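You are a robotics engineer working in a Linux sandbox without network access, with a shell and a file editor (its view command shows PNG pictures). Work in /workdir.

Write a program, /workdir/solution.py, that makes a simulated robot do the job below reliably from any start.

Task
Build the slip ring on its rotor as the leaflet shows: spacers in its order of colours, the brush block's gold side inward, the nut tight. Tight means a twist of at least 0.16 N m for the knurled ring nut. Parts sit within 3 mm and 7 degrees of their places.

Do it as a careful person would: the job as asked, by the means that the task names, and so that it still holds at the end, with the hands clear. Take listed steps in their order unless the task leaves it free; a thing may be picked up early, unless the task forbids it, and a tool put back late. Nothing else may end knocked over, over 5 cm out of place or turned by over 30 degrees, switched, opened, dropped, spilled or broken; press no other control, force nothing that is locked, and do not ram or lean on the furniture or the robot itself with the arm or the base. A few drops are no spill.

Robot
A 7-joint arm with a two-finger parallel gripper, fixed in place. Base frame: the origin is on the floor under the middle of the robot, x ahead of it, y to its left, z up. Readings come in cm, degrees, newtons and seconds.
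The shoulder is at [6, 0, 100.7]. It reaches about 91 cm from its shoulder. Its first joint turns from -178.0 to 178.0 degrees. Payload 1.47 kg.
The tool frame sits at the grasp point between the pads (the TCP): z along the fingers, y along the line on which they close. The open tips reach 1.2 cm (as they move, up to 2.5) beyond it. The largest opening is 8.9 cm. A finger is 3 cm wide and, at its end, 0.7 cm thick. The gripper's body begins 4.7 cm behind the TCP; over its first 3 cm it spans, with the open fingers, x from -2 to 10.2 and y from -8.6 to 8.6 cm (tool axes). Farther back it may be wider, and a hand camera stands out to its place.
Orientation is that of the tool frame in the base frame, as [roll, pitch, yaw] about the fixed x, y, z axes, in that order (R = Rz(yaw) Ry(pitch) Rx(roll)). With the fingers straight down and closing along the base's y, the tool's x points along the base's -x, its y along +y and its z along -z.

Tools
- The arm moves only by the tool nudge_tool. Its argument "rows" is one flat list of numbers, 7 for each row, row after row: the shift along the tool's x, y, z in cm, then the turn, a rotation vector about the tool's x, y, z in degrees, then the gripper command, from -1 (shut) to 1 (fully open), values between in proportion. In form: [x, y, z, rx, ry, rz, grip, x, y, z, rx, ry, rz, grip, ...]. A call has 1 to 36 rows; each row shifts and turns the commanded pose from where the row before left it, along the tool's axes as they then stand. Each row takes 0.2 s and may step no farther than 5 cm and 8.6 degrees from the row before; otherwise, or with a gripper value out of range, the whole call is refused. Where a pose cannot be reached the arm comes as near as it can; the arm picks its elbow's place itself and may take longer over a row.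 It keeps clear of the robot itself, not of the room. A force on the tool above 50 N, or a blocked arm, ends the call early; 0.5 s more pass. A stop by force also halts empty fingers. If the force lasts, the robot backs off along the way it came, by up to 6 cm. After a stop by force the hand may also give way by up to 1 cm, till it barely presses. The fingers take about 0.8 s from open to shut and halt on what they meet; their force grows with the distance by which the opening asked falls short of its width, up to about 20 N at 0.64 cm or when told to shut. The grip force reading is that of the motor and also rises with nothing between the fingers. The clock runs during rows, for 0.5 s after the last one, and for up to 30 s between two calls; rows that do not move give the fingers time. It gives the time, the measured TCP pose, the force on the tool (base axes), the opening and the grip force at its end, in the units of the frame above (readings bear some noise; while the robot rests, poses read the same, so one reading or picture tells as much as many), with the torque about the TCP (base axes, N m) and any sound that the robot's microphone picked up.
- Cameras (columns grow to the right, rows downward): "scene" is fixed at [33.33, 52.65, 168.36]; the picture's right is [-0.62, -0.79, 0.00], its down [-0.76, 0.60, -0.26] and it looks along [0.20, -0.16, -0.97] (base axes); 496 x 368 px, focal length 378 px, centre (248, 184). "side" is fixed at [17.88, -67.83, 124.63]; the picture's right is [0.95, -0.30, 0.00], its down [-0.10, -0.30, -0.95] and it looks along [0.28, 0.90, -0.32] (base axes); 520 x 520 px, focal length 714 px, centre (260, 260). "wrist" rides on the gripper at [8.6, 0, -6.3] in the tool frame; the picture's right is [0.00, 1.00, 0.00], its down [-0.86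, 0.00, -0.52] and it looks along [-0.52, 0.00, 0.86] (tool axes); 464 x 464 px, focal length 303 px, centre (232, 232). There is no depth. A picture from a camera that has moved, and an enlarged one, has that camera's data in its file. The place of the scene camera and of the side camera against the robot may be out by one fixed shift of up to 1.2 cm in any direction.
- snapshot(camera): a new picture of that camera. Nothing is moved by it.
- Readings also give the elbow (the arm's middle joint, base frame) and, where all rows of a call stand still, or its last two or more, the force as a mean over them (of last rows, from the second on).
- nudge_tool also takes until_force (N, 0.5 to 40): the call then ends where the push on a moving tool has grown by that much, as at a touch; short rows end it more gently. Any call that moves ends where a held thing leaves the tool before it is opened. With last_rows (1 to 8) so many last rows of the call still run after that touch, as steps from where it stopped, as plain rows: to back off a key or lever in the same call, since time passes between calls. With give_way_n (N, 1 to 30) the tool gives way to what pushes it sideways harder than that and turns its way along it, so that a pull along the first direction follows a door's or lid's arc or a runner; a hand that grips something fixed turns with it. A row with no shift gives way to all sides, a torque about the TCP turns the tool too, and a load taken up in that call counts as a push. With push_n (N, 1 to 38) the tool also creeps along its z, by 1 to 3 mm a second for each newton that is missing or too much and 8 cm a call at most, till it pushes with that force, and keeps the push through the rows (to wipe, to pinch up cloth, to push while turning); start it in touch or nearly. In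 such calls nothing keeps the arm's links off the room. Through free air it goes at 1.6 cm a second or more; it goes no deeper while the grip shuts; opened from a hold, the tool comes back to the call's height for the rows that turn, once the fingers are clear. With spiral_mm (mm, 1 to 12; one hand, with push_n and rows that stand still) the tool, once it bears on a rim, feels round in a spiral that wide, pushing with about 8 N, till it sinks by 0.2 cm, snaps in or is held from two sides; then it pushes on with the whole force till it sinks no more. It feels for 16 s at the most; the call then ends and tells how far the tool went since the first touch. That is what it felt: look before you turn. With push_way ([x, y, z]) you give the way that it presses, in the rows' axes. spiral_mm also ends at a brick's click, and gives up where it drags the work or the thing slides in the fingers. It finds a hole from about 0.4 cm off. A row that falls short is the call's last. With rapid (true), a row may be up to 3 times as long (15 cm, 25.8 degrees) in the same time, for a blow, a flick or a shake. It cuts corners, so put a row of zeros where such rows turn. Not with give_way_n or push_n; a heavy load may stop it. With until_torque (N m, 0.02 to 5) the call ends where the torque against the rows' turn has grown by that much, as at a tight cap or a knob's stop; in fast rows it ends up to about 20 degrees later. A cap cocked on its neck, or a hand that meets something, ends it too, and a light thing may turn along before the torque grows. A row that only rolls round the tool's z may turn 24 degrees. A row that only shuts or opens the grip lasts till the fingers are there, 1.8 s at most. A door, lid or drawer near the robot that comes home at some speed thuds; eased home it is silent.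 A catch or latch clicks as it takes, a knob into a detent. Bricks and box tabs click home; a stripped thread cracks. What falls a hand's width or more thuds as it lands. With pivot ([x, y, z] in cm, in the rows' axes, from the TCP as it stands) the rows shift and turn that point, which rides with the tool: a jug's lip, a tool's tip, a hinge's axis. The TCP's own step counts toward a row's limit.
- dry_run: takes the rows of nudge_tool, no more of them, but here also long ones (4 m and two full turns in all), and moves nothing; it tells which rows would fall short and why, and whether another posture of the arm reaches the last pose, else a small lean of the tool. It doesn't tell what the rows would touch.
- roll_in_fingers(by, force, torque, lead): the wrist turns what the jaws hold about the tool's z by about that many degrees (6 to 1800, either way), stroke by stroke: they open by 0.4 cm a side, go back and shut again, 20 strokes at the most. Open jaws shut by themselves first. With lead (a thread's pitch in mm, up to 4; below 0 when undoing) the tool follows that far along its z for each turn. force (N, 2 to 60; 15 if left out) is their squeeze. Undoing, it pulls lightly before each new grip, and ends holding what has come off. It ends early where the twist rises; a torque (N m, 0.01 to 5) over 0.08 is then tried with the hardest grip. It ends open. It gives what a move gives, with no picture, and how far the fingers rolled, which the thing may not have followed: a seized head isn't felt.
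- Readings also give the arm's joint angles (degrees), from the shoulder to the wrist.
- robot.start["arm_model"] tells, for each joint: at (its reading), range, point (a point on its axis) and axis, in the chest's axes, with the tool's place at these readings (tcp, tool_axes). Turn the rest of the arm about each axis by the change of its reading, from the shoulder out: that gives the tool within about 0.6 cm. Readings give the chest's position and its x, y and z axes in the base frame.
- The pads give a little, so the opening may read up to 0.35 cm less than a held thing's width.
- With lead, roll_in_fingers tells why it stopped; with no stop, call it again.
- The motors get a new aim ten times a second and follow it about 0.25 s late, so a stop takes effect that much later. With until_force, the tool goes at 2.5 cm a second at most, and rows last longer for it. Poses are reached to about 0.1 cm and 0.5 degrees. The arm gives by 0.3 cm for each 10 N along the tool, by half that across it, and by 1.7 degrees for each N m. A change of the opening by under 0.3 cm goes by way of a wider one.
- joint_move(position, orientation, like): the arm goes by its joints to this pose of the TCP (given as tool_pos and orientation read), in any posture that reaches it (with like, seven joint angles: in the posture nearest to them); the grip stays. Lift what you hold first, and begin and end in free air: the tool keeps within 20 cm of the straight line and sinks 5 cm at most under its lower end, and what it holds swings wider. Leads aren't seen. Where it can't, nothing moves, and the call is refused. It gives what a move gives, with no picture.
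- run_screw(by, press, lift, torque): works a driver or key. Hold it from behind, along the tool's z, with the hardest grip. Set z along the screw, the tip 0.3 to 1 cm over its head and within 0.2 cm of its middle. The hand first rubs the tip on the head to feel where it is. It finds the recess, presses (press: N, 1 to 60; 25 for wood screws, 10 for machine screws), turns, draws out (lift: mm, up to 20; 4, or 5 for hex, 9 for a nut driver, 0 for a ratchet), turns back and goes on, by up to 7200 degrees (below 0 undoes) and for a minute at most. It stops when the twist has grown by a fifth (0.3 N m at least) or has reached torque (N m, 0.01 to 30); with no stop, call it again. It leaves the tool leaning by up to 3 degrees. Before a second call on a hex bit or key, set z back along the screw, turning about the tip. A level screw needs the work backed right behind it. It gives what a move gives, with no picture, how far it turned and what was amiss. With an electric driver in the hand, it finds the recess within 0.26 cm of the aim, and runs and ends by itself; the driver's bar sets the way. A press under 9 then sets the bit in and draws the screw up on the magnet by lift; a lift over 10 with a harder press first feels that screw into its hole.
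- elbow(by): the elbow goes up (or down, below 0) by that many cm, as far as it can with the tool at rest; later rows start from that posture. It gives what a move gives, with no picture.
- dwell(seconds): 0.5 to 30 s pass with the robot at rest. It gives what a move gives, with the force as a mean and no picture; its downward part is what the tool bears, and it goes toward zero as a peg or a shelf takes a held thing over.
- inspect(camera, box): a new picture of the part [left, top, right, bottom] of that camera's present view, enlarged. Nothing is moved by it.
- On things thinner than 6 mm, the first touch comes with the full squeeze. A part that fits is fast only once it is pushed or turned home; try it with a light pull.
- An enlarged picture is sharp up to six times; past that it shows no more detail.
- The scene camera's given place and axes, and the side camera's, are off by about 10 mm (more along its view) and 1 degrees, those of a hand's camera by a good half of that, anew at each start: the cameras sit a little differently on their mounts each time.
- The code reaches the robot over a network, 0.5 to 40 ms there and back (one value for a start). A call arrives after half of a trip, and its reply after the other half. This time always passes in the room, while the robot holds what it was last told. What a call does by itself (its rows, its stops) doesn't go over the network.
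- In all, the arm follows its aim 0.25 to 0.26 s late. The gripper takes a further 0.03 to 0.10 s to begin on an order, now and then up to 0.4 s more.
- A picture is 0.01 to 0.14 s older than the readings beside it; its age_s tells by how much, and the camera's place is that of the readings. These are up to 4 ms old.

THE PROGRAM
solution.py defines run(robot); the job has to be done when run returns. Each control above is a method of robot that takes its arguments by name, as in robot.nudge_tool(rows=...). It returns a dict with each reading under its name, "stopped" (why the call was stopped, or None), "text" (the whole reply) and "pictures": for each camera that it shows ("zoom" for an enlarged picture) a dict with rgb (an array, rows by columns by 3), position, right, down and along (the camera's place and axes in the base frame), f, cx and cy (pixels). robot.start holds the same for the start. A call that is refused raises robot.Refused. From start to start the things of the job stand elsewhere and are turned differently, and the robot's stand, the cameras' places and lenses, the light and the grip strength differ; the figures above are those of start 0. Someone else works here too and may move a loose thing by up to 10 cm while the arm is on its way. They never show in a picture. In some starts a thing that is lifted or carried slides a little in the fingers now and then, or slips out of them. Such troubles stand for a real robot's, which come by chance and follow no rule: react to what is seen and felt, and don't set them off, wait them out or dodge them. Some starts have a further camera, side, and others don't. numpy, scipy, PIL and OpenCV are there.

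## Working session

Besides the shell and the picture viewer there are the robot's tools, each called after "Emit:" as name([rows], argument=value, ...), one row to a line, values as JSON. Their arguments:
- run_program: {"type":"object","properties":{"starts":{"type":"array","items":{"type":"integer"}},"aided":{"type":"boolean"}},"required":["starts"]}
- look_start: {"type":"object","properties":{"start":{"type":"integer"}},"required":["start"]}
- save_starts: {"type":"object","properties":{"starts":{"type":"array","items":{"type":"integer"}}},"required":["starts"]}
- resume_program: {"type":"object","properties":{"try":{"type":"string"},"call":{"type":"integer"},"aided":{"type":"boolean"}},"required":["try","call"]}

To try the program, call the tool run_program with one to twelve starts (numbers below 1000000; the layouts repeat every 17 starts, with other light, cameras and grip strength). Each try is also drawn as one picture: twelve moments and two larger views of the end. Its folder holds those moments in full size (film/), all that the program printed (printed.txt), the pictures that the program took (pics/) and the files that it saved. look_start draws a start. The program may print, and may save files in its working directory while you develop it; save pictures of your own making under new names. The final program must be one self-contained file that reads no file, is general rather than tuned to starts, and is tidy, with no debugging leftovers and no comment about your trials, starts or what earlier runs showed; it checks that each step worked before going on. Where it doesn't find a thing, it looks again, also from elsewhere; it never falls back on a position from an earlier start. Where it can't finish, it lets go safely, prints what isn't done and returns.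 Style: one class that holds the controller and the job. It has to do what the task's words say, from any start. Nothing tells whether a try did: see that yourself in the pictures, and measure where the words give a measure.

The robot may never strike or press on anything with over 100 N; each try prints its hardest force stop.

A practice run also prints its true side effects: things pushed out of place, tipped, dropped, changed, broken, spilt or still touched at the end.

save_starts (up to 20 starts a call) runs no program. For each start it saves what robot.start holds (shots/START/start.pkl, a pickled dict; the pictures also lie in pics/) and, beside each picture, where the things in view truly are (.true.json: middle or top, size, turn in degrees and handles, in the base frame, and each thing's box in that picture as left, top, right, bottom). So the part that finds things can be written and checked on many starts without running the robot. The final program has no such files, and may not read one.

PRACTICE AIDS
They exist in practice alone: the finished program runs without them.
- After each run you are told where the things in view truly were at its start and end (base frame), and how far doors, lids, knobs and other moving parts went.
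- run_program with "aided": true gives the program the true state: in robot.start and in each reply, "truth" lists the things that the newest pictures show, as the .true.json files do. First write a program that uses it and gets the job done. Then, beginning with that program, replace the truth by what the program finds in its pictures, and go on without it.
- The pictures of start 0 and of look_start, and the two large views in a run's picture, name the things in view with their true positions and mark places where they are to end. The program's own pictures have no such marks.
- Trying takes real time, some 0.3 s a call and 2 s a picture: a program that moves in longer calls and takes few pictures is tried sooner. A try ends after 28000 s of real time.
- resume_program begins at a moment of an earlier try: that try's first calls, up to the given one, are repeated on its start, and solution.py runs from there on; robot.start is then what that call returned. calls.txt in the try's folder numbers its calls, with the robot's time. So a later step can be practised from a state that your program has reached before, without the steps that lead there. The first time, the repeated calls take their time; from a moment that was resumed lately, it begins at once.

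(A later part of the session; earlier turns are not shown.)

```bash
cd /workdir && cat src/job.py
```

```text
# The hand

def tool_axes(yaw, tilt):
    """The tool's x, y and z as rows. Yaw is the side of the camera; tilt leans the fingers toward that side."""
    out, c, s = heading(yaw), np.cos(np.radians(tilt)), np.sin(np.radians(tilt))
    return np.array([out * c + UP * s, heading(yaw - 90), out * s - UP * c])


def tip_depth(gap):
    """How far the fingertips reach beyond the TCP; they swing forward on links as they close."""
    return np.sqrt(5.5 ** 2 - (gap / 2 - 0.9) ** 2) - 3.0


def hand_boxes(gap):
    """The hand as boxes in the tool frame: the fingers first, then links, body, camera and wrist."""
    half, tip = gap / 2, tip_depth(gap)
    right = [(-1.55, 1.55, half, half + 0.75, tip - 3.8, tip), (-1.55, 1.55, half, half + 1.4, tip - 4, tip - 1.6),
             (-1.8, 1.8, half, half + 2.6, -4.7, tip - 3.6)]
    left = [(x0, x1, -y1, -y0, z0, z1) for x0, x1, y0, y1, z0, z1 in right]
    return [box for pair in zip(right, left) for box in pair] + [
        (-2, 2, -half - 4.2, half + 4.2, -7.7, -4.7), (2, 10.4, -2.5, 2.5, -7.7, -4.7),
        (2, 12.5, -3, 3, -12, -7.7), (-4.5, 4.5, -6, 6, -20, -7.7)]


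def hand_points(gap):
    grids = [np.meshgrid(*[np.linspace(a, b, int((b - a) / (0.6 if k < 4 else 1.4)) + 2)
                           for a, b in zip(box[::2], box[1::2])]) for k, box in enumerate(hand_boxes(gap))]
    return np.vstack([np.stack(grid, -1).reshape(-1, 3) for grid in grids])


class SlipRingJob:
    """Drives the arm and builds the slip ring. A step that cannot be done raises RuntimeError."""

    def __init__(self, robot):
        self.robot = robot
        self.shoulder = np.add(robot.start["chest position"], robot.start["arm_model"]["point"][1])
        self.mount = np.zeros(6)    # error of the hand camera's mount
        self.table = BENCH
        self.foot = None            # the rotor's axis on the bench
        self.front = None           # the direction from the rotor to the leaflet
        self.leaflet = None         # the middle of the leaflet's lower edge
        self.things = []            # what lies loose on the bench
        self.held = None
        self.opening = FULL_GAP
        self.stack = FLANGE_TOP     # height of what is on the shaft
        self.housing = None         # pose of the housing once it is on
        self.read(robot.start)

    # Arm and gripper

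    def read(self, reply):
        self.position = np.array(reply["tool_pos"], float)
        self.axes = Rotation.from_euler("xyz", reply["orientation"], degrees=True).as_matrix().T
        self.gap = reply["finger_gap"]
        self.joints = reply["joint angles"]
        yaw = np.degrees(np.arctan2(self.axes[1, 0], -self.axes[1, 1]))
        by_joints = self.bearing(self.position) - self.joints[6]
        self.yaw = by_joints + wrap(yaw - by_joints)
        self.tilt = np.degrees(np.arctan2(self.axes[0, 2], -self.axes[2, 2]))
        return reply

    def bearing(self, point):
        return np.degrees(np.arctan2(point[1] - self.shoulder[1], point[0] - self.shoulder[0]))

    def nudge(self, steps, **options):
        grip = 2 * self.opening / FULL_GAP - 1
        rows = [float(value) for step in steps for value in (*step, grip)]
        return self.read(self.robot.nudge_tool(rows=rows, **options))["stopped"]

    def move(self, position, yaw=None, tilt=None, step=3.0, **options):
        """Goes in a straight line, bent inward where that is out of reach. Gives the reason if it was stopped."""
        bearing = self.bearing(position)
        yaw = self.yaw if yaw is None else bearing + wrap(yaw - bearing)
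        start = np.array([*self.position, self.yaw, self.tilt])
        way = np.array([*position, yaw, self.tilt if tilt is None else tilt]) - start
        count = int(max(np.linalg.norm(way[:3]) / step, np.linalg.norm(way[3:]) / 7.0)) + 1
        steps, at, axes = [], self.position, self.axes
        for pose in start + way * np.linspace(0, 1, count + 1)[1:, None]:
            turned = tool_axes(*pose[3:])
            for _ in range(3):
                pose[:3] -= max(0, self.stretch(pose[:3], *pose[3:]) - 63.6) * heading(self.bearing(pose))
            shift = pose[:3] - at
            shift *= 4.9 / max(4.9, np.linalg.norm(shift))
            steps.append([*axes @ shift, *Rotation.from_matrix(axes @ turned.T).as_rotvec(degrees=True)])
            at, axes = at + shift, turned
        for first in range(0, count, 36):
            stopped = self.nudge(steps[first:first + 36], **options)
            if stopped:
                return stopped
        return None

    def settle(self, position, yaw, tilt, within=0.07):
        """Corrects the pose until it is in line with its aim."""
        for _ in range(5):
            self.move(position, yaw, tilt)
            if np.linalg.norm((self.position - position)[:2]) < within:
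                break
        return np.linalg.norm(self.position - position) < 0.4

    def lower(self, position, yaw, tilt, force=5, step=0.25):
        """Goes down gently until it arrives or touches. Gives the height that is left."""
        self.move(position, yaw, tilt, step, until_force=force)
        return self.position[2] - position[2]

    def set_opening(self, opening):
        self.opening = opening
        self.nudge([np.zeros(6)])

    def cruise_height(self, tilt):
        """The TCP's height at which the hand and its load pass over the shaft."""
        axes = tool_axes(0, tilt)
        lowest = (hand_points(3.0) @ axes)[:, 2].min()
        if self.held:
            lowest = min(lowest, (self.held.origin @ axes)[2] - 0.5)
        return self.table + SHAFT_TOP + 1.5 - lowest

    def rise(self):
        height = self.cruise_height(self.tilt)
        for _ in range(3):
            if self.position[2] < height - 0.5:
                self.move([*self.position[:2], height], step=2.0)

    def travel(self, position, yaw, tilt):
        """Goes up, across above everything on the bench, and stays over the position or at it."""
        self.rise()
        if abs(self.joints[2]) > 50:
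            self.read(self.robot.elbow(by=15))
        above = np.array([*position[:2], max(position[2], self.cruise_height(tilt))])
        for _ in range(3):
            self.move(above, yaw, tilt)
            if self.held and not self.holds():
                return False
            if np.linalg.norm(self.position - above) < 1 and abs(wrap(self.yaw - yaw)) < 3:
                return True
        return False

    # Choosing poses

    def stretch(self, position, yaw, tilt):
        """How far the wrist is from the shoulder in this pose."""
        along = tool_axes(yaw, tilt)[2]
        out = position - 24.7 * along - self.shoulder
        axial = out @ along
        return np.hypot(axial, np.linalg.norm(out - axial * along) - 7.6)

    def reaches(self, position, yaw, tilt):
        return 20 < self.stretch(position, yaw, tilt) < 62.8 and abs(wrap(yaw - self.bearing(position))) < 166

    def clearance(self, points, target=None):
        """The least distance from these points to what stands on the bench, other than the target."""
        posts = [(thing.at, *SIZES[thing.kind]) for thing in self.things if thing is not target]
        posts += [(thing.at, *SIZES["stand"]) for thing in self.things if thing.kind == "block" and thing is not target]
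        if self.foot is not None and target is not self.foot:
            posts += [(self.foot, 0.6, SHAFT_TOP), (self.foot, 3.6, FLANGE_TOP), (self.foot, 2.1, self.stack)]
            posts += [(self.foot + heading(self.front + 90) * side, 3.9, 0.9) for side in (-2.2, 2.2)]
            if self.housing is not None:
                posts.append((self.foot + POCKET.out * heading(self.housing[3]), 1.5, FLANGE_TOP + HOUSING_HEIGHT))
        height = points[:, 2] - self.table
        room = np.inf
        for at, radius, top in posts:
            aside = np.linalg.norm(points[:, :2] - at[:2], axis=1) - radius
            room = min(room, np.hypot(aside.clip(0), (height - top).clip(0)).min())
        if self.leaflet is not None:
            offset = points - self.leaflet
            ahead = height * np.sin(LEAN) - offset @ heading(self.front) * np.cos(LEAN)
            beside = np.abs(offset @ heading(self.front + 90)) - 24
            room = min(room, np.maximum(ahead, beside).min() - 0.5)
        return room

    def plan(self, place, options, gap, target=None):
        """The best of the options (cost, yaw, tilt) whose pose place(yaw, tilt) is in reach and clear."""
        hand, best, least = hand_points(gap), None, np.inf
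        for cost, yaw, tilt in sorted(options):
            if cost >= least:
                break
            position = place(yaw, tilt)
            above = np.array([*position[:2], max(position[2], self.table + 19)])
            if self.reaches(position, yaw, tilt) and self.reaches(above, yaw, tilt):
                room = self.clearance(position + hand @ tool_axes(yaw, tilt), target)
                cost += 25 * max(0, 2 - room) ** 2
                if room > 0.15 and cost < least:
                    best, least = (position, yaw, tilt), cost
        return best

    # Looking

    def picture(self, point=None, half=None):
        """A picture from the hand's camera, enlarged to half a width of that many cm round a point if given."""
        if point is None:
            taken = self.robot.snapshot(camera="wrist")["pictures"]["wrist"]
        else:
            camera = self.camera()
            full = camera.rgb.shape[0]
            size = int(np.clip(2 * half * pixels_per_cm(camera, point), full / 6 + 1, full))
            left, top = np.clip(project(camera, point) - size / 2, 0, full - size).astype(int).tolist()
            taken = self.robot.inspect(camera="wrist", box=[left, top, left + size, top + size])["pictures"]["zoom"]
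        view = make_view(taken, self.mount)
        fingers = np.concatenate([box_faces(*box) for box in hand_boxes(self.gap)[:6]])
        view.hidden = cv2.dilate(paint(view, fingers @ self.axes + self.position), np.ones((7, 7)))
        return view

    def camera(self):
        lens = self.robot.start["pictures"]["wrist"]
        axes = np.array([[0, 1, 0], np.cross(GAZE, [0, 1, 0]), GAZE]) @ self.axes
        return make_view(dict(lens, position=self.position + CAMERA @ self.axes, right=axes[0], down=axes[1],
                              along=axes[2]), self.mount)

    def aim(self, point, side, tilt, distance):
        """Points the camera at a point, from as near as it can to that side (from the arm's bearing) and tilt."""
        def place(yaw, lean):
            return point - (CAMERA + distance * GAZE) @ tool_axes(yaw, lean)

        options = [(abs(turn) + 1.5 * abs(lean), self.bearing(point) + side + turn, tilt + lean)
                   for turn in range(-90, 91, 10) for lean in range(-30, 31, 5) if abs(tilt + lean) <= 40]
        pose = self.plan(place, options, FULL_GAP)
        self.rise()
        self.opening = FULL_GAP
        if pose is None or not self.travel(*pose):
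            return False
        if self.position[2] > pose[0][2] + 1:
            self.move(*pose, step=2.0)
        return True

    def find_rotor(self):
        scene = self.robot.start["pictures"].get("scene")
        first = self.bearing(unproject(make_view(scene, self.mount), [scene["cx"], scene["cy"]], self.table)
                             if scene else self.position)
        self.move([*self.position[:2], max(self.position[2], self.table + 32)])
        for radius in (54, 42, 62):
            for turn in (0, 35, -35, 70, -70, 105, -105, 140, -140):
                point = np.append(self.shoulder[:2], self.table) + radius * heading(first + turn)
                if abs(first + turn) < 100 and self.aim(point, 0, 31, 44):
                    view = self.picture()
                    plate = find_plate(view, self.table)
                    if plate is not None:
                        self.foot = np.append(plate[:2], self.table)
                        self.front = wrap(plate[2] + 180 * (abs(wrap(plate[2] - self.bearing(plate))) > 90))
                        self.leaflet = self.foot + 16 * heading(self.front)
                        return view
        raise RuntimeError("the rotor was not found")

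    def calibrate_camera(self, views):
        """Looks at the rotor from all round, which gives its place and the error of the camera's mount."""
        marks = []
        for side, tilt, distance in ((0, 25, 32), (80, 0, 27), (155, -20, 33), (-155, 0, 26), (-80, -10, 33),
                                     (-30, 15, 27), (40, 10, 30), (120, 10, 30), (-120, 0, 30)):
            if not self.aim(self.foot + 3 * UP, side, tilt, distance):
                continue
            views.append(self.picture())
            plate = find_plate(views[-1], self.table)
            if plate is not None:
                foot = np.append(plate[:2], self.table)
                marks += filter(None, [sight_flange(self.picture(foot + FLANGE_MIDDLE * UP, 4.6), foot)])
            if len(marks) >= 5:
                for within in (2.4, 0.5):
                    rings = [ring for view in views for ring in find_rings(view, self.table)]
                    self.mount, self.foot, miss = calibrate(rings, marks, self.mount, self.table, within)
                    self.table = self.foot[2]
                    for view in views + [mark.view for mark in marks]:
                        remount(view, self.mount)
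                if miss < 0.08:
                    self.front = fit_pose(views, PLATE, standing, [*self.foot, self.front], (0.4, 0.2))[0][3]
                    self.leaflet = self.foot + 16 * heading(self.front)
                    return
        raise RuntimeError("the hand's camera could not be calibrated")

    def overview(self, left, back=-3, distance=40):
        point = self.foot + left * heading(self.front + 90) + back * heading(self.front)
        return [self.picture()] if self.aim(point, 0, 28, distance) else []

    def read_order(self):
        """Reads the spacers' order from the leaflet until two looks agree, and notes where the leaflet stands."""
        slope = heading(self.front) * np.sin(LEAN) + UP * np.cos(LEAN)
        facing = self.front + 180 - self.bearing(self.leaflet)
        readings = []
        for turn, left, distance in ((-20, -4, 45), (20, -4, 45), (-30, 0, 50), (30, -8, 50), (-10, -8, 40), (10, 0, 40)):
            middle = self.leaflet + 22 * slope + left * heading(self.front + 90)
            if not self.aim(middle - 5 * slope, facing + turn, -30, distance):
                continue
            reading = read_leaflet(self.picture(middle, 25), self.leaflet, self.front)
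            for earlier in readings if reading else []:
                if earlier.order == reading.order:
                    if np.linalg.norm(earlier.view.pos - reading.view.pos) > 6:
                        icons = np.mean([triangulate([earlier.view, reading.view], pair)
                                         for pair in zip(earlier.pixels, reading.pixels)], 0)
< truncated lines 288-448 >
            self.lower(self.position + (bottom - origin[2]) * UP, self.yaw, self.held.tilt, force=6, step=0.3)

    def press(self, position, yaw, gap):
        """Presses lightly with the fingertips, down to this position at most."""
        pose = (position + tip_depth(gap) * UP, yaw, 0)
        self.rise()
        self.opening = gap
        if self.travel(*pose) and self.settle(np.append(position[:2], self.position[2]), yaw, 0):
            self.lower(*pose, force=8, step=0.3)
        self.rise()

    # The rings

    def ring_grasp(self, thing):
        """Plans how to take a ring that lies flat. A leaning hand takes it with the corner of its pads."""
        radius, height = RINGS[thing.kind]

        def place(yaw, tilt):
            lean = np.sin(np.radians(tilt))
            inset = min(1.5, 0.13 / max(lean, 1e-6))
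            edge = np.array([inset - 1.5, 0, tip_depth(2 * radius)])
            return thing.at + (0.1 + inset * lean) * UP - edge @ tool_axes(yaw, tilt)

        liked = (0, 60, -60)[thing.tries % 3]
        options = [(3 * tilt + 0.1 * abs(turn - liked), self.bearing(thing.at) + turn, tilt)
                   for tilt in range(0, 46, 5) for turn in range(-160, 161, 10)]
        return self.plan(place, options, 2 * radius + 1.4, thing)

    def take_ring(self, thing):
        """Comes down to a ring, checks from close by where and what it is, and takes it."""
        radius, height = RINGS[thing.kind]
        pose = self.ring_grasp(thing)
        if not self.approach(thing, pose, 2 * radius, 4):
            return False
        view = self.picture(thing.at + height * UP, 4)
        xy, quality = search_pose([view], ring_shape(thing.kind), lambda p: upright(*p, self.table), [thing.at[:2]], 0.8)
        shift = np.append(xy - thing.at[:2], 0)
        if quality < 0.62 or np.linalg.norm(shift) > 0.7:
            self.rise()
            self.forget(thing)
            self.notice([self.picture()])
            return False
        thing.at, thing.yaw = thing.at + shift, pose[1]
        kind = ring_kind(view, thing.at + height * UP, radius)
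        if kind != thing.kind:
            thing.kind = kind
            return False
        return self.grasp((pose[0] + shift, *pose[1:]), 2 * radius, thing.at)

    def thread_ring(self, kind):
        """Carries the held ring to the shaft and slides it on as far as the hand can go."""
        low = self.foot + max(self.stack, 5.5) * UP
        options = [(abs(turn), self.bearing(self.foot) + turn, self.held.tilt) for turn in range(-160, 161, 10)]
        pose = self.plan(lambda yaw, _: self.carrying_pose(low, yaw)[0], options, self.gap + 1.2, self.foot)
        yaw = self.bearing(self.foot) if pose is None else pose[1]
        if not self.insert(self.foot + SHAFT_TOP * UP, 0.55 if kind == "nut" else 1.4, lambda: yaw,
                           lambda: self.see_held(ring_shape(kind), 0.5, RINGS[kind][0] + 1.1, 0.01, 0.62)):
            self.put_back()
            return False
        under_palm = (self.held.origin[2] + 4.7) / np.cos(np.radians(self.tilt)) - 0.8
        self.push_home(self.table + max(self.stack - 0.1, SHAFT_TOP - under_palm))
        self.release()
        return True

    def ring_lift(self, kind):
        """How far above its place a ring of this kind sits on the shaft, or None if it is not seen there."""
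        radius, height = RINGS[kind]
        seat = self.foot + self.stack * UP
        for turn in (0, 70, -70):
            if turn or abs(self.tilt) > 10 or np.linalg.norm((self.position - seat)[:2]) > 2:
                self.travel(seat, self.bearing(seat) + turn, 0)
            view = self.picture(seat + 1.5 * UP, 4)
            view.hidden |= paint(view, post(0.7, self.stack + height, SHAFT_TOP) + self.foot)
            fits = [fit_pose([view], ring_shape(kind, True), standing, seat + lift * UP, (0.15, 0.1, 0.06), [0.03, 0.03, 0.3])
                    for lift in (0, 0.3, 0.6)]
            for p, quality in sorted(fits, key=lambda fit: -fit[1])[:1]:
                if quality > 0.45 and p[2] > seat[2] - 0.45 and ring_kind(view, p + height * UP, radius) == kind:
                    return p[2] - seat[2]
        return None

    def add_ring(self, kind):
        for _ in range(5):
            self.fetch(kind, self.take_ring)
            threaded = self.thread_ring(kind)
            lift = self.ring_lift(kind)
            if lift is None or lift > 0.3:
                reach = max(self.stack + RINGS[kind][1], SHAFT_TOP - 6.8)
                self.press(self.foot + reach * UP, self.bearing(self.foot), 1.8)
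                lift = self.ring_lift(kind)
            if lift is not None and lift <= 0.3:
                self.stack += RINGS[kind][1]
                return
            if threaded or lift is not None:
                raise RuntimeError("it does not go down to its place")
        raise RuntimeError("it could not be put on the shaft")

    # The housing and the brush block

    def measure(self, shape, at, turns, height, sides=(125, -125, 60, -60)):
        """Fits an upright part to enlarged views from several sides. Gives its pose and the views, or None."""
        views = []
        rotor = np.concatenate([post(2.8, 1.8, FLANGE_TOP), post(1.7, 0, self.stack), post(0.7, 0, SHAFT_TOP)])
        for side in sides:
            if self.aim(at + height / 2 * UP, side, -5, 26):
                views.append(self.picture(at + height / 2 * UP, 6.5))
                views[-1].hidden |= paint(views[-1], rotor + self.foot)
                if len(views) >= 2:
                    p, quality = search_pose(views, shape, standing, [[*at, turn] for turn in turns], 1.2, [1, 1, 0.1, 20])
                    if quality > 0.45:
                        return p, views
                    if quality < 0.25:
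                        break
        return None, views

    def tall_grasp(self, target, p, width, height, offset, turns):
        """Plans a grasp on an upright part such that the hand can also turn it to face away from the leaflet.

        The fingertips come to that height on it, offset outward. Turns are the camera's sides, with their costs.
        """
        def place(yaw, tilt):
            return p[:3] + offset * heading(p[3]) + height * UP - tip_depth(width) * tool_axes(yaw, tilt)[2]

        options = [(3 * abs(tilt) + cost + 0.1 * abs(wrap(p[3] + turn - self.bearing(p))), p[3] + turn, tilt)
                   for turn, cost in turns for tilt in range(-30, 31, 3)
                   if abs(wrap(self.front + 180 + turn - self.bearing(self.foot))) < 164]
        return self.plan(place, options, width + 1.4, target)

    def take_tall(self, thing, shape, p, pose, width, above):
        """Comes down over an upright part, checks that it is still there, and takes it."""
        if not self.approach(thing, pose, width, above):
            return False
        view = self.picture(p[:3] + 4 * UP, 6)
        now, quality = fit_pose([view], shape, standing, p, (0.3, 0.15, 0.08), [0.3, 0.3, 0.02, 1])
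        if quality < 0.35 or np.linalg.norm(now[:2] - p[:2]) > 0.3:
            self.rise()
            self.forget(thing)
            return False
        thing.at, thing.yaw = p[:3], pose[1]
        return self.grasp(pose, width, p[:3], p[3])

    def housing_grasp(self, target, p):
        turns = [(side + turn, 0.5 * abs(turn)) for side in (0, 180) for turn in range(-25, 26, 5)]
        return self.tall_grasp(target, p, 4.2, HOUSING_HEIGHT - 3.2, 0, turns)

    def take_housing(self, thing):
        p, _ = self.measure(HOUSING, thing.at, range(0, 360, 10), HOUSING_HEIGHT)
        if p is None:
            self.forget(thing)
            return False
        return self.take_tall(thing, HOUSING, p, self.housing_grasp(thing, p), 4.2, 4.2)

    def find_housing_on_rotor(self):
        turns = np.arange(-30, 31, 10) + self.front + 180
        self.housing, views = self.measure(HOUSING, self.foot + FLANGE_TOP * UP, turns, HOUSING_HEIGHT)
        return views

    def true_up_housing(self):
        """Checks that the housing is down and faces the right way, and corrects it if not."""
        seat = self.foot + FLANGE_TOP * UP
        for _ in range(4):
            if self.housing is None:
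                raise RuntimeError("the housing is not seen on the rotor")
            if self.housing[2] < seat[2] + 0.2 and abs(wrap(self.housing[3] - self.front - 180)) < 3.5:
                return
            p = np.array([*seat[:2], *self.housing[2:]])
            pose = self.housing_grasp(self.foot, p)
            self.rise()
            self.opening = 5.6
            if pose is not None and self.travel(*pose) and self.grasp(pose, 4.2, p[:3], p[3]):
                self.move(*self.carrying_pose(p[:3], self.front + 180 - self.held.spin), until_torque=0.3)
                self.push_home(seat[2] - 0.1)
                self.release()
            self.find_housing_on_rotor()
        raise RuntimeError("the housing does not sit in its place")

    def add_housing(self):
        for _ in range(4):
            self.fetch("housing", self.take_housing)
            if self.insert(self.foot + self.stack * UP, 1.5, lambda: self.front + 180 - self.held.spin,
                           lambda: self.see_held(HOUSING, 5, 5.5, 5, 0.45)):
                self.push_home(self.table + FLANGE_TOP - 0.1)
                self.release()
            else:
                self.put_back()
            self.find_housing_on_rotor()
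            if self.housing is not None:
                return self.true_up_housing()
        raise RuntimeError("it could not be put on the rotor")

    def take_block(self, thing):
        """Takes the brush block. Its pose has x toward the silver side, which is to face outward."""
        p, views = self.measure(BLOCK_IN_STAND, thing.at * [1, 1, 0] + (self.table + 0.4) * UP, range(0, 180, 15), 7)
        if p is None:
            self.forget(thing)
            return False
        faces = [block_face(view, upright(*p)) for view in views]
        for turn in (0, 180, 30, 210, -30, 150):
            if abs(sum(faces)) < 2 and self.aim(p[:3] + 4 * UP, wrap(p[3] + turn - self.bearing(p)), -10, 24):
                faces.append(block_face(self.picture(p[:3] + 4 * UP, 5), upright(*p)))
        if abs(sum(faces)) < 2:
            return False
        p[3] += 180 * (sum(faces) > 0)
        pose = self.tall_grasp(thing, p, 2.0, BLOCK_HEIGHT - 2.2, 1.05, [(180, 0), (0, 20)])
        return self.take_tall(thing, BLOCK_IN_STAND, p, pose, 2.0, 3.2)

    def block_lift(self, views):
        """How far above the pocket's floor the block sits in these views of the housing, or None if it is not there."""
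        slot = self.housing + [*POCKET.out * heading(self.housing[3])[:2], POCKET.floor, 0]
        p, quality = search_pose(views, BLOCK_IN_POCKET, standing, [slot + [0, 0, lift, 0] for lift in np.arange(0, 4.5, 0.4)],
                                 0.2, [0.1, 0.1, 0.5, 2])
        return p[2] - slot[2] if quality > 0.4 else None

    def add_block(self):
        for _ in range(4):
            self.fetch("block", self.take_block)
            self.things.append(Record(kind="stand", at=self.held.thing.at))
            self.move(self.position + 2 * UP, step=0.5)
            slot = self.housing[:3] + POCKET.out * heading(self.housing[3])
            if self.insert(slot + POCKET.top * UP, 1.2, lambda: self.housing[3] - self.held.spin,
                           lambda: self.see_held(BLOCK, 3, 4.5, 1, 0.5)):
                self.push_home(slot[2] + POCKET.floor + 0.5)
                self.release()
            else:
                self.put_back()
            for _ in range(3):
                views = self.find_housing_on_rotor()
                self.true_up_housing()
                lift = self.block_lift(views)
                if lift is None:
                    break
                if lift < 0.25:
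                    return
                outside = self.foot + (POCKET.out + 0.6) * heading(self.housing[3])
                self.press(outside + (FLANGE_TOP + POCKET.floor + BLOCK_HEIGHT) * UP, self.housing[3] + 90, 0)
            else:
                raise RuntimeError("it does not go down in its pocket")
            self.things = [thing for thing in self.things if thing.kind != "stand"]
        raise RuntimeError("it could not be put in its pocket")

    # The nut

    def turn_nut(self, degrees):
        """Takes the nut on the shaft afresh and turns it. Gives the robot's account of the strokes."""
        around = self.foot + (self.stack + 0.35 + tip_depth(3.0)) * UP
        self.opening = 4.4
        if self.position[2] > around[2] + 1.5:
            self.travel(around, self.bearing(around), 0)
            self.settle(np.append(around[:2], self.position[2]), None, 0, 0.15)
            self.lower(around, None, 0)
        self.settle(around, None, 0)
        lead = float(np.copysign(NUT_PITCH_MM, degrees))
        return self.read(self.robot.roll_in_fingers(by=degrees, force=15, torque=NUT_TORQUE, lead=lead))["text"]

    def add_nut(self):
        for _ in range(5):
            self.fetch("nut", self.take_ring)
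            if self.thread_ring("nut") or self.ring_lift("nut") is not None:
                break
        else:
            raise RuntimeError("it could not be put on the shaft")
        for _ in range(14):
            if "rose to the torque" in self.turn_nut(540):
                self.release()
                lift = self.ring_lift("nut")
                if lift is not None and lift < 0.3:
                    self.stack += RINGS["nut"][1]
                    return
        raise RuntimeError("it does not get tight")

    # The job

    def survey(self):
        views = [self.find_rotor()]
        views += self.overview(18) + self.overview(-17)
        self.calibrate_camera(views)
        order = self.read_order()
        self.notice(views)
        return order

    def withdraw(self):
        if self.held:
            self.put_back()
        self.rise()
        self.move([*self.position[:2], max(self.position[2], self.table + 26)])

    def run(self):
        steps = ["the whole slip ring"]
        try:
            first, second, third, fourth = self.survey()
            steps = ["bearing", first, "brass", second, "brass", third, "brass", fourth, "bearing",
                     "housing", "block", "cover", "nut"]
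            special = {"housing": self.add_housing, "block": self.add_block, "nut": self.add_nut}
            while steps:
                special.get(steps[0], lambda: self.add_ring(steps[0]))()
                steps.pop(0)
            steps = ["the last check of the housing"]
            self.find_housing_on_rotor()
            self.true_up_housing()
            print("The slip ring is built and its nut is tight.")
        except (RuntimeError, self.robot.Refused) as trouble:
            print(f"Stopped at {steps[0]}: {trouble}. Not done: {', '.join(steps)}.")
        self.withdraw()


def run(robot):
    SlipRingJob(robot).run()
```

```bash
cd /workdir && sed -n 286,450p src/job.py
```

```text
                        icons = np.mean([triangulate([earlier.view, reading.view], pair)
                                         for pair in zip(earlier.pixels, reading.pixels)], 0)
                        behind = (icons - self.foot) @ heading(self.front) - (icons[2] - self.table) * np.tan(LEAN)
                        self.leaflet = self.foot + behind * heading(self.front)
                    return reading.order
            readings += filter(None, [reading])
        raise RuntimeError("the leaflet could not be read")

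    # What lies on the bench

    def on_bench(self, sighting):
        """Whether a sighting lies in the work area, and neither on the leaflet nor on the rotor."""
        offset, view = sighting.top - self.foot, sighting.view
        back, left = offset @ heading(self.front), offset @ heading(self.front + 90)
        on_leaflet = back > (self.leaflet - self.foot) @ heading(self.front) and abs(left) < 24
        shaft = project(view, self.foot + np.linspace(0, SHAFT_TOP, 12)[:, None] * UP)
        apart = np.linalg.norm(shaft - project(view, sighting.top), axis=1).min() / pixels_per_cm(view, sighting.top)
        return abs(left) < 48 and -26 < back < 28 and not on_leaflet and apart > 1.8 and np.hypot(back, left) > 3.8

    def notice(self, views):
        """Adds the parts in these views that are not yet listed, the surest first."""
        finders = [(find_rings, 0.6, 0.55)]
        finders += [(find_housings, 1.3, 0.45)] * (self.housing is None)
        finders += [(find_blocks, 1.3, 0.45)] * all(thing.kind != "stand" for thing in self.things)
        found = []
        for finder, within, least in finders:
            for seen in group([s for view in views for s in finder(view, self.table) if self.on_bench(s)], within):
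                if seen[0].score > least:
                    kind = max((s.kind for s in seen), key=lambda k: sum(s.score for s in seen if s.kind == k))
                    at = np.append(np.median([s.top[:2] for s in seen], 0), self.table)
                    found.append(Record(kind=kind, at=at, score=sum(s.score for s in seen), tries=0))
        for thing in sorted(found, key=lambda t: -t.score):
            if all(np.linalg.norm(thing.at - other.at) > 2.4 for other in self.things):
                self.things.append(thing)

    def forget(self, thing):
        self.things = [other for other in self.things if other is not thing]

    def fetch(self, kind, take):
        """Finds a part of this kind and takes it, looking over the bench again when no likely place is left."""
        for lefts, back, distance in (((), 0, 0), ((-18, 0, 18), -3, 40), ((28, 9, -9, -28), -6, 34),
                                      ((-34, -12, 12, 34), 4, 38), ((20, 0, -20), -10, 36)):
            if lefts:
                views = [view for left in lefts for view in self.overview(left, back, distance)]
                self.things = [thing for thing in self.things if thing.kind == "stand"]
                self.notice(views)
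            for _ in range(6):
                likely = [thing for thing in self.things if thing.kind == kind and thing.tries < 3]
                if not likely:
                    break
                thing = max(likely, key=lambda t: t.score / 4 ** t.tries)
                if take(thing):
                    self.forget(thing)
                    self.held.thing = thing
                    return
                thing.tries += 1
        raise RuntimeError(f"no {kind} could be found and taken")

    # Holding

    def approach(self, thing, pose, width, above):
        """Comes to that far above a grasp pose, having checked from higher up that the way is still clear."""
        self.rise()
        self.opening = width + 1.4
        if pose is None or not self.travel(*pose):
            return False
        self.notice([self.picture()])
        if self.clearance(pose[0] + hand_points(self.opening) @ tool_axes(*pose[1:]), thing) <= 0:
            return False
        return self.lower(pose[0] + above * UP, *pose[1:], step=0.5) < 0.5

    def grasp(self, pose, width, origin, spin=0.0):
        """Goes down to a grasp pose, shuts the fingers and checks that they hold a part of this width."""
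        position, yaw, tilt = pose
        if self.lower(position + 1.5 * UP, yaw, tilt, step=0.5) > 0.5:
            return False
        if not self.settle(position + 1.2 * UP, yaw, tilt, 0.15) or self.lower(position, yaw, tilt) > 0.35:
            return False
        opening = self.opening
        self.set_opening(0)
        if abs(self.gap - width) > 0.4:
            self.set_opening(opening)
            return False
        self.held = Record(origin=self.axes @ (origin - self.position) * [1, 0, 1], width=width,
                           tilt=self.tilt, spin=spin - self.yaw, thing=None)
        return True

    def holds(self):
        return self.held is not None and abs(self.gap - self.held.width) < 0.45

    def release(self):
        self.held = None
        self.set_opening(min(max(self.gap + 1.2, 3.0), FULL_GAP))
        self.rise()

    def put_back(self):
        """Sets the held part down where it was taken."""
        thing = self.held.thing
        if self.holds() and thing is not None:
            pose = self.carrying_pose(thing.at, thing.yaw)
            if self.travel(*pose):
                self.lower(pose[0] + 2.5 * UP, *pose[1:], step=0.5)
                self.settle(pose[0] + 2.2 * UP, *pose[1:])
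                self.lower(pose[0] - 0.3 * UP, *pose[1:])
                self.things = [other for other in self.things if np.linalg.norm(other.at - thing.at) > 1] + [thing]
        self.release()

    def held_pose(self, p):
        """The pose of a held part from its origin, its turn, and its swing about the line between the pads."""
        swing = Rotation.from_rotvec(self.axes[1] * p[4], degrees=True).as_matrix()
        return Record(origin=np.array(p[:3], float), axes=upright(0, 0, 0, p[3]).axes @ swing.T)

    def see_held(self, shape, middle, half, turn, least):
        """Measures how the part sits between the fingers, where it may have slid, swung or turned."""
        held = self.held
        guess = np.array([*(self.position + held.origin @ self.axes), self.yaw + held.spin, self.tilt - held.tilt])
        view = self.picture(guess[:3] + middle * UP, half)
        level, swung = (search_pose([view], shape, self.held_pose,
                                    [guess + [0, 0, -drop, 0, swing] for drop in (0, 0.3, 0.6, 1.0) for swing in swings],
                                    0.8 + middle / 5, [0.5, 0.5, 0.3, turn, slack])
                        for swings, slack in (((0,), 0.01), ((-24, -16, -10, -5, 5, 10, 16, 24), 8)))
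        p, quality = swung if swung[1] > level[1] + 0.05 else level
        if quality < least:
            return False
        origin, ray = self.axes @ (p[:3] - self.position), self.axes @ (p[:3] - view.pos)
        if abs(origin[2] - held.origin[2]) < 0.28:    # one view judges depth too poorly to tell so small a slide
            origin += ray * (held.origin[2] - origin[2]) / ray[2]
        held.origin, held.spin, held.tilt = origin, p[3] - self.yaw, self.tilt - p[4]
        return True

    def carrying_pose(self, origin, yaw):
        """The tool's pose that has the held part upright with its origin there."""
        return origin - self.held.origin @ tool_axes(yaw, self.held.tilt), yaw, self.held.tilt

    def insert(self, mouth, depth, yaw, look):
        """Lowers the held part into a mouth by depth, feeling for the way in if it bears on the rim.

        Before each attempt, look() measures the part in the fingers; yaw() is the side of the camera.
        """
        for _ in range(3):
            if not self.travel(*self.carrying_pose(mouth + 1.2 * UP, yaw())) or not look():
                return False
            over, inside = (self.carrying_pose(mouth + height * UP, yaw()) for height in (0.35, -depth))
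            self.move([*over[0][:2], self.position[2]], *over[1:])
            self.lower(*over, step=0.5)
            if not self.holds():
                return False
            if not self.settle(*over):
                continue
            left = self.lower(*inside, force=4, step=0.15)
            if left > 0.2 and self.holds():
                self.nudge([np.zeros(6)] * 4, push_n=8, spiral_mm=3, push_way=(self.axes @ -UP).tolist())
                left = self.position[2] - inside[0][2]
                if 0.2 < left < depth - 0.2:
                    left = self.lower(self.position - left * UP, *inside[1:], force=4, step=0.15)
            if left <= 0.2 or not self.holds():
                return self.holds()
        return False

    def push_home(self, bottom):
        """Slides the inserted part straight down until its origin is at this height or it touches."""
        origin = self.position + self.held.origin @ self.axes
        if origin[2] > bottom:
            self.lower(self.position + (bottom - origin[2]) * UP, self.yaw, self.held.tilt, force=6, step=0.3)
```

```bash
cd /workdir && sed -n 1,330p src/vision.py
```

```text
"""Builds a slip ring on its rotor as the leaflet shows. Lengths are in cm, angles in degrees."""
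from types import SimpleNamespace as Record

import cv2
import numpy as np
from scipy.ndimage import gaussian_filter1d, maximum_filter
from scipy.optimize import least_squares
from scipy.spatial.transform import Rotation

UP = np.array([0.0, 0.0, 1.0])

# The hand, with its camera's place and direction in the tool frame.
FULL_GAP = 8.9
CAMERA = np.array([8.6, 0.0, -6.3])
GAZE = np.array([-0.5176, 0.0, 0.8556])

# The kit: parts as (radius, height), the rotor's heights above the bench.
HUES = {"red": (357, 14), "purple": (290, 35), "green": (135, 40), "blue": (222, 25)}
RINGS = {"bearing": (1.6, 1.0), "brass": (1.4, 0.9), "cover": (2.05, 0.8), "nut": (1.5, 1.2),
         **{colour: (1.5, 0.8) for colour in HUES}}
SIZES = {**RINGS, "housing": (3.5, 7.9), "block": (1.2, 7.0), "stand": (2.8, 1.8)}
BORE = 0.63
HOUSING_HEIGHT = 7.9
BLOCK_HEIGHT = 6.6
POCKET = Record(out=2.6, floor=0.8, top=5.6)
FLANGE_MIDDLE = 2.1
FLANGE_TOP = 2.4
SHAFT_TOP = 12.3
NUT_PITCH_MM = 1.0
NUT_TORQUE = 0.24

# The bench's rough height, which the calibration refines, and the leaflet's lean and line spacing.
BENCH = 74.0
LEAN = np.radians(30)
LEAFLET_ROW = 8.8


# Geometry

def wrap(degrees):
    return (degrees + 180) % 360 - 180


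def heading(degrees):
    a = np.radians(degrees)
    return np.stack([np.cos(a), np.sin(a), 0 * a], -1)


def upright(x, y, z, yaw=0.0):
    return Record(origin=np.array([x, y, z], float), axes=np.array([heading(yaw), heading(yaw + 90), UP]))


def posed(outline, pose):
    return np.hstack([outline[:, :3] @ pose.axes + pose.origin, outline[:, 3:] @ pose.axes])


def circle(centre, radius, angles, axes=np.eye(3)):
    """Points on a circle and its tangents there, as one array of six columns."""
    return np.hstack([centre + radius * heading(angles) @ axes, heading(angles + 90) @ axes])


def segment(a, b, count):
    steps = (np.arange(count)[:, None] + 1) / (count + 1)
    return np.hstack([a + (b - a) * steps, np.tile((b - a) / np.linalg.norm(b - a), (count, 1))])


def box_faces(x0, x1, y0, y1, z0, z1):
    corners = np.array([[x, y, z] for x in (x0, x1) for y in (y0, y1) for z in (z0, z1)], float)
    return corners[[[0, 1, 3, 2], [4, 5, 7, 6], [0, 1, 5, 4], [2, 3, 7, 6], [0, 2, 6, 4], [1, 3, 7, 5]]]


def lathe_faces(*profile, sides=48):
    """The faces swept by a profile of (radius, height) points round the z axis."""
    ring = heading(np.linspace(0, 360, sides + 1))
    levels = [r * ring + z * UP for r, z in profile]
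    return np.concatenate([np.stack([a[:-1], a[1:], b[1:], b[:-1]], 1) for a, b in zip(levels, levels[1:])])


# Pictures

def make_view(picture, mount):
    axes = np.array([picture["right"], picture["down"], picture["along"]], float)
    view = Record(rgb=picture["rgb"].astype(np.float32), hidden=np.zeros(picture["rgb"].shape[:2], np.uint8),
                  given=(np.array(picture["position"], float), axes), f=picture["f"],
                  centre=np.array([picture["cx"], picture["cy"]]) - 0.5)
    return remount(view, mount)


def remount(view, mount):
    """Corrects a view's camera pose by the mount's error: a shift and a turn in the camera's axes."""
    position, axes = view.given
    view.pos = position + mount[:3] @ axes
    view.axes = Rotation.from_rotvec(mount[3:], degrees=True).as_matrix() @ axes
    return view


def project(view, points):
    q = (points - view.pos) @ view.axes.T
    return view.centre + view.f * q[..., :2] / np.maximum(q[..., 2:], 1e-3)


def unproject(view, pixels, z):
    flat = (np.asarray(pixels, float) - view.centre) / view.f
    rays = np.concatenate([flat, np.ones_like(flat[..., :1])], -1) @ view.axes
    return view.pos + rays * (z - view.pos[2]) / np.minimum(rays[..., 2:], -1e-3)


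def triangulate(views, pixels):
    matrix, target = np.zeros((3, 3)), np.zeros(3)
    for view, pixel in zip(views, pixels):
        ray = np.append((pixel - view.centre) / view.f, 1) @ view.axes
        flatten = np.eye(3) - np.outer(ray, ray) / (ray @ ray)
        matrix, target = matrix + flatten, target + flatten @ view.pos
    return np.linalg.solve(matrix, target)


def pixels_per_cm(view, point):
    return view.f / np.linalg.norm(point - view.pos)


def in_frame(view, pixels, margin=2):
    size = np.array(view.rgb.shape[1::-1])
    return np.all((pixels > margin) & (pixels < size - 1 - margin), -1)


def sample(image, pixels):
    grid = pixels.astype(np.float32).reshape(pixels.shape[0], -1, 2)
    values = cv2.remap(image, grid, None, cv2.INTER_LINEAR, borderMode=cv2.BORDER_REPLICATE)
    return values.reshape(pixels.shape[:-1] + image.shape[2:])


def plan_view(view, z, scale, limit=42):
    """The picture laid onto the level plane at z: its image and each pixel's place in the room."""
    h, w = view.rgb.shape[:2]
    middle = unproject(view, [w / 2, h / 2], z)
    corners = unproject(view, [[0, 0], [w, 0], [0, h], [w, h]], z)
    low, high = np.maximum(corners.min(0), middle - limit), np.minimum(corners.max(0), middle + limit)
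    x, y = np.meshgrid(np.arange(low[0], high[0], 1 / scale), np.arange(low[1], high[1], 1 / scale))
    places = np.stack([x, y, np.full_like(x, z)], -1)
    pixels = project(view, places)
    shrink = pixels_per_cm(view, middle) / scale
    source = cv2.GaussianBlur(view.rgb, (0, 0), 0.4 * shrink) if shrink > 1.5 else view.rgb
    return sample(source, pixels), places, in_frame(view, pixels)


def paint(view, faces, fine=1):
    """The mask that these faces cover in the view."""
    mask = np.zeros(np.array(view.rgb.shape[:2]) * fine, np.uint8)
    for corners in ((project(view, faces) + 0.5) * fine - 0.5).clip(-2e4, 2e4):
        cv2.fillConvexPoly(mask, np.int32(corners * 16 + 0.5), 1, cv2.LINE_8, 4)
    return mask


def shown(view, pixels):
    return in_frame(view, pixels) & (sample(view.hidden, pixels) == 0)


def hsv(rgb):
    return np.moveaxis(cv2.cvtColor(np.float32(rgb) / 255, cv2.COLOR_RGB2HSV), -1, 0)


def blobs(mask):
    count, labels = cv2.connectedComponents(mask.astype(np.uint8))
    return [np.nonzero(labels == k) for k in range(1, count)]


def darkness(rgb):
    return -60 * np.log(rgb.mean(-1) + 20)


def blueness(rgb):
    return 200 * (rgb[..., 2] - rgb[..., 0]) / (rgb[..., 2] + rgb[..., 0] + 40)


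def orangeness(rgb):
    return 300 * (rgb[..., 0] - rgb[..., 1]) / (rgb[..., 0] + rgb[..., 1] + 20)


def tones(rgb):
    return 24 * np.sqrt(rgb + 4)


# Shapes and the fitting of their poses

def directions(view, outline):
    pixels = project(view, outline[:, :3])
    along = project(view, outline[:, :3] + 0.01 * outline[:, 3:]) - pixels
    along /= np.linalg.norm(along, axis=1, keepdims=True) + 1e-9
    return pixels, along, along[:, ::-1] * [1, -1]


def solid(shade, *faces):
    """A body of four-sided faces that is brighter than its surroundings in the map shade(rgb)."""
    faces = np.concatenate(faces)
    ends = {tuple(sorted((tuple(a), tuple(b)))) for face in faces.round(4) for a, b in zip(face, np.roll(face, 1, 0))}
    lines = [(np.array(a), np.array(b)) for a, b in sorted(ends) if a != b]
    edges = np.vstack([segment(a, b, max(1, int(np.linalg.norm(b - a) / 0.22))) for a, b in lines])

    def outline(view, pose):
        """The edge points on the silhouette, and on which side of each the body lies."""
        mask = paint(view, faces @ pose.axes + pose.origin, 3).astype(np.float32)
        pixels, _, across = directions(view, posed(edges, pose))
        near, far = (sample(mask, (pixels + d * across) * 3 + 1) - sample(mask, (pixels - d * across) * 3 + 1)
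                     for d in (0.7, 2.0))
        keep = near * far > 0.8
        return edges[keep], np.sign(near[keep])

    return Record(outline=outline, shade=shade, pitch=0.2)


def ring_shape(kind, mounted=False):
    """A ring's circular edges, in the frame of its underside. On the shaft only its top face counts."""
    radius, height = RINGS[kind]
    angles = np.linspace(0, 360, int(32 * radius), endpoint=False)
    rim, foot = (circle(z * UP, radius - 0.02, angles) for z in (height, 0))
    mouth, throat = (circle(z * UP, BORE, np.arange(0, 360, 15.0)) for z in (height - 0.07, 0.07))
    top = [rim] + [circle(height * UP, r, angles) for r in (1.347, 0.927) if kind == "bearing"]

    def outline(view, pose):
        eye = pose.axes @ (view.pos - pose.origin)
        slant = eye[:2] / max(eye[2], 1.0) * height
        facing = foot[:, :2] @ slant > 0.12 * radius
        through = np.linalg.norm(throat[:, :2] + 0.85 * slant, axis=1) < BORE - 0.08
        return np.vstack(top if mounted else [*top, foot[facing], mouth, throat[through]]), None

    return Record(outline=outline, shade=tones, pitch=0.08)


PLATE = solid(blueness, box_faces(-3.5, 3.5, -5.0, 5.0, 0, 0.6))
FLANGE = solid(lambda rgb: -2 * blueness(rgb), lathe_faces((0, 1.8), (2.7, 1.8), (2.7, 2.4), (0, 2.4), sides=64))
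HOUSING = solid(darkness, lathe_faces((2.1, 0), (2.1, 0.8)), lathe_faces((2.1, 7.1), (2.1, 7.9)),
                box_faces(1.8, 3.3, 1.06, 1.26, 0, 5.6), box_faces(1.8, 3.3, -1.26, -1.06, 0, 5.6),
                box_faces(3.1, 3.3, 0.73, 1.26, 0, 5.6), box_faces(3.1, 3.3, -1.26, -0.73, 0, 5.6),
                box_faces(1.9, 3.3, -1.26, 1.26, 0, POCKET.floor))
BLOCK = solid(orangeness, box_faces(-0.39, 0.39, -0.98, 0.98, 0, BLOCK_HEIGHT))
BLOCK_IN_STAND = solid(orangeness, box_faces(-0.39, 0.39, -0.98, 0.98, 1.4, BLOCK_HEIGHT))
BLOCK_IN_POCKET = solid(orangeness, box_faces(-0.39, 0.39, -0.98, 0.98, POCKET.top - POCKET.floor, BLOCK_HEIGHT))


def post(radius, low, high):
    return lathe_faces((0, low), (radius, low), (radius, high), (0, high), sides=20)


def find_edges(view, image, outline, sides, reach):
    """For each point of an outline, the clearest edge within reach (cm) across it.

    With sides, only edges count at which the image rises toward that side.
    """
    pixels, along, across = directions(view, outline)
    per_cm = pixels_per_cm(view, outline[:, :3].mean(0))
    span = max(reach * per_cm, 1.5)
    steps = np.arange(-np.ceil(2 * span) - 4, np.ceil(2 * span) + 5) / 2
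    strip = (pixels[:, None, None] + steps[None, :, None, None] * across[:, None, None]
             + np.arange(-1, 2)[None, None, :, None] * along[:, None, None])
    profile = sample(image, strip).mean(2)
    slope = 2 * gaussian_filter1d(profile, 1.4 * max(1, per_cm / 30), axis=1, order=1, mode="nearest")
    slope = np.linalg.norm(slope, axis=-1) if sides is None else np.maximum(slope * sides[:, None], 0)
    summit = (slope >= np.roll(slope, 1, 1)) & (slope >= np.roll(slope, -1, 1)) & (np.abs(steps) <= span)
    best = np.argmax(summit * slope * np.exp(-(steps / span) ** 2), 1).clip(1, len(steps) - 2)
    index = np.arange(len(best))
    a, b, c = (slope[index, best + d] for d in (-1, 0, 1))
    offset = (steps[best] + 0.25 * (a - c) / np.minimum(a - 2 * b + c, -1e-6)) * summit[index, best]
    visible = shown(view, pixels)
    return Record(spot=pixels + across * offset[:, None], across=across / per_cm, visible=visible,
                  weight=summit[index, best] * visible * b ** 2 / (b ** 2 + 9))


def fit_pose(views, shape, pose_of, guess, reaches, slack=None):
    """Fits the pose pose_of(parameters) of a shape to the edges in the views.

    Gives the parameters and the share of the visible outline that lies on an edge.
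    """
    guess = x = np.array(guess, float)
    slack = np.full(len(x), 20.0) if slack is None else np.asarray(slack, float)
    images = [shape.shade(view.rgb) for view in views]
    for reach in reaches:
        found = []
        for view, image in zip(views, images):
            outline, sides = shape.outline(view, pose_of(x))
            if len(outline):
                found.append((view, outline, find_edges(view, image, posed(outline, pose_of(x)), sides, reach)))
        visible = sum(edge.visible.sum() for _, _, edge in found)
        if visible < 12:
            return x, 0.0
        weight = np.concatenate([edge.weight for _, _, edge in found])

        def misses(p):
            pose = pose_of(p)
            return np.concatenate([((project(view, posed(outline, pose)[:, :3]) - edge.spot) * edge.across).sum(1)
                                   for view, outline, edge in found])

        miss = misses(x)
        jacobian = np.stack([(misses(x + d) - miss) / 1e-3 for d in 1e-3 * np.eye(len(x))], 1)
        step = np.zeros(len(x))
        for _ in range(6):
            w = weight / ((reach / 3) ** 2 + (miss + jacobian @ step) ** 2)
            step = -np.linalg.solve((jacobian.T * w) @ jacobian + np.diag(slack ** -2),
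                                    (jacobian.T * w) @ miss + (x - guess) / slack ** 2)
        x = x + step
    return x, float((weight * (np.abs(miss + jacobian @ step) < max(0.6 * reach, 0.05))).sum() / visible)


def search_pose(views, shape, pose_of, seeds, spread, slack=None):
    """Tries each seed at all level shifts up to spread, then fits the most promising ones."""
    count = round(spread / shape.pitch)
    steps = np.arange(-count, count + 1) * shape.pitch
    shifts = np.array([[dx, dy, 0] for dx in steps for dy in steps])
    images = [cv2.GaussianBlur(shape.shade(view.rgb), (0, 0), 1) for view in views]
    tried = []
    for seed in np.array(seeds, float):
        pose, contrasts = pose_of(seed), [np.zeros((len(shifts), 1))]
        for view, image in zip(views, images):
            outline, sides = shape.outline(view, pose)
            if len(outline) == 0:
                continue
            every = 1 + len(outline) // 200
            outline = posed(outline[::every], pose)
            step = directions(view, outline)[2] * max(1, 0.7 * shape.pitch * pixels_per_cm(view, pose.origin))
            pixels = project(view, outline[:, :3] + shifts[:, None])
            rise = sample(image, pixels + step) - sample(image, pixels - step)
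            rise = np.linalg.norm(rise, axis=-1) if sides is None else rise * sides[::every]
            contrasts.append(shown(view, pixels) * np.tanh(rise / 30))
        scores = np.hstack(contrasts).mean(1)
        tried.append((scores.max(), np.concatenate([seed[:2] + shifts[scores.argmax(), :2], seed[2:]])))
    reaches = np.maximum(shape.pitch * np.array([1.5, 1.0, 0.6, 0.4]), 0.05)
    fits = [fit_pose(views, shape, pose_of, start, reaches, slack) for _, start in sorted(tried, key=lambda t: -t[0])[:4]]
    return max(fits, key=lambda fit: fit[1])


def standing(p):
```

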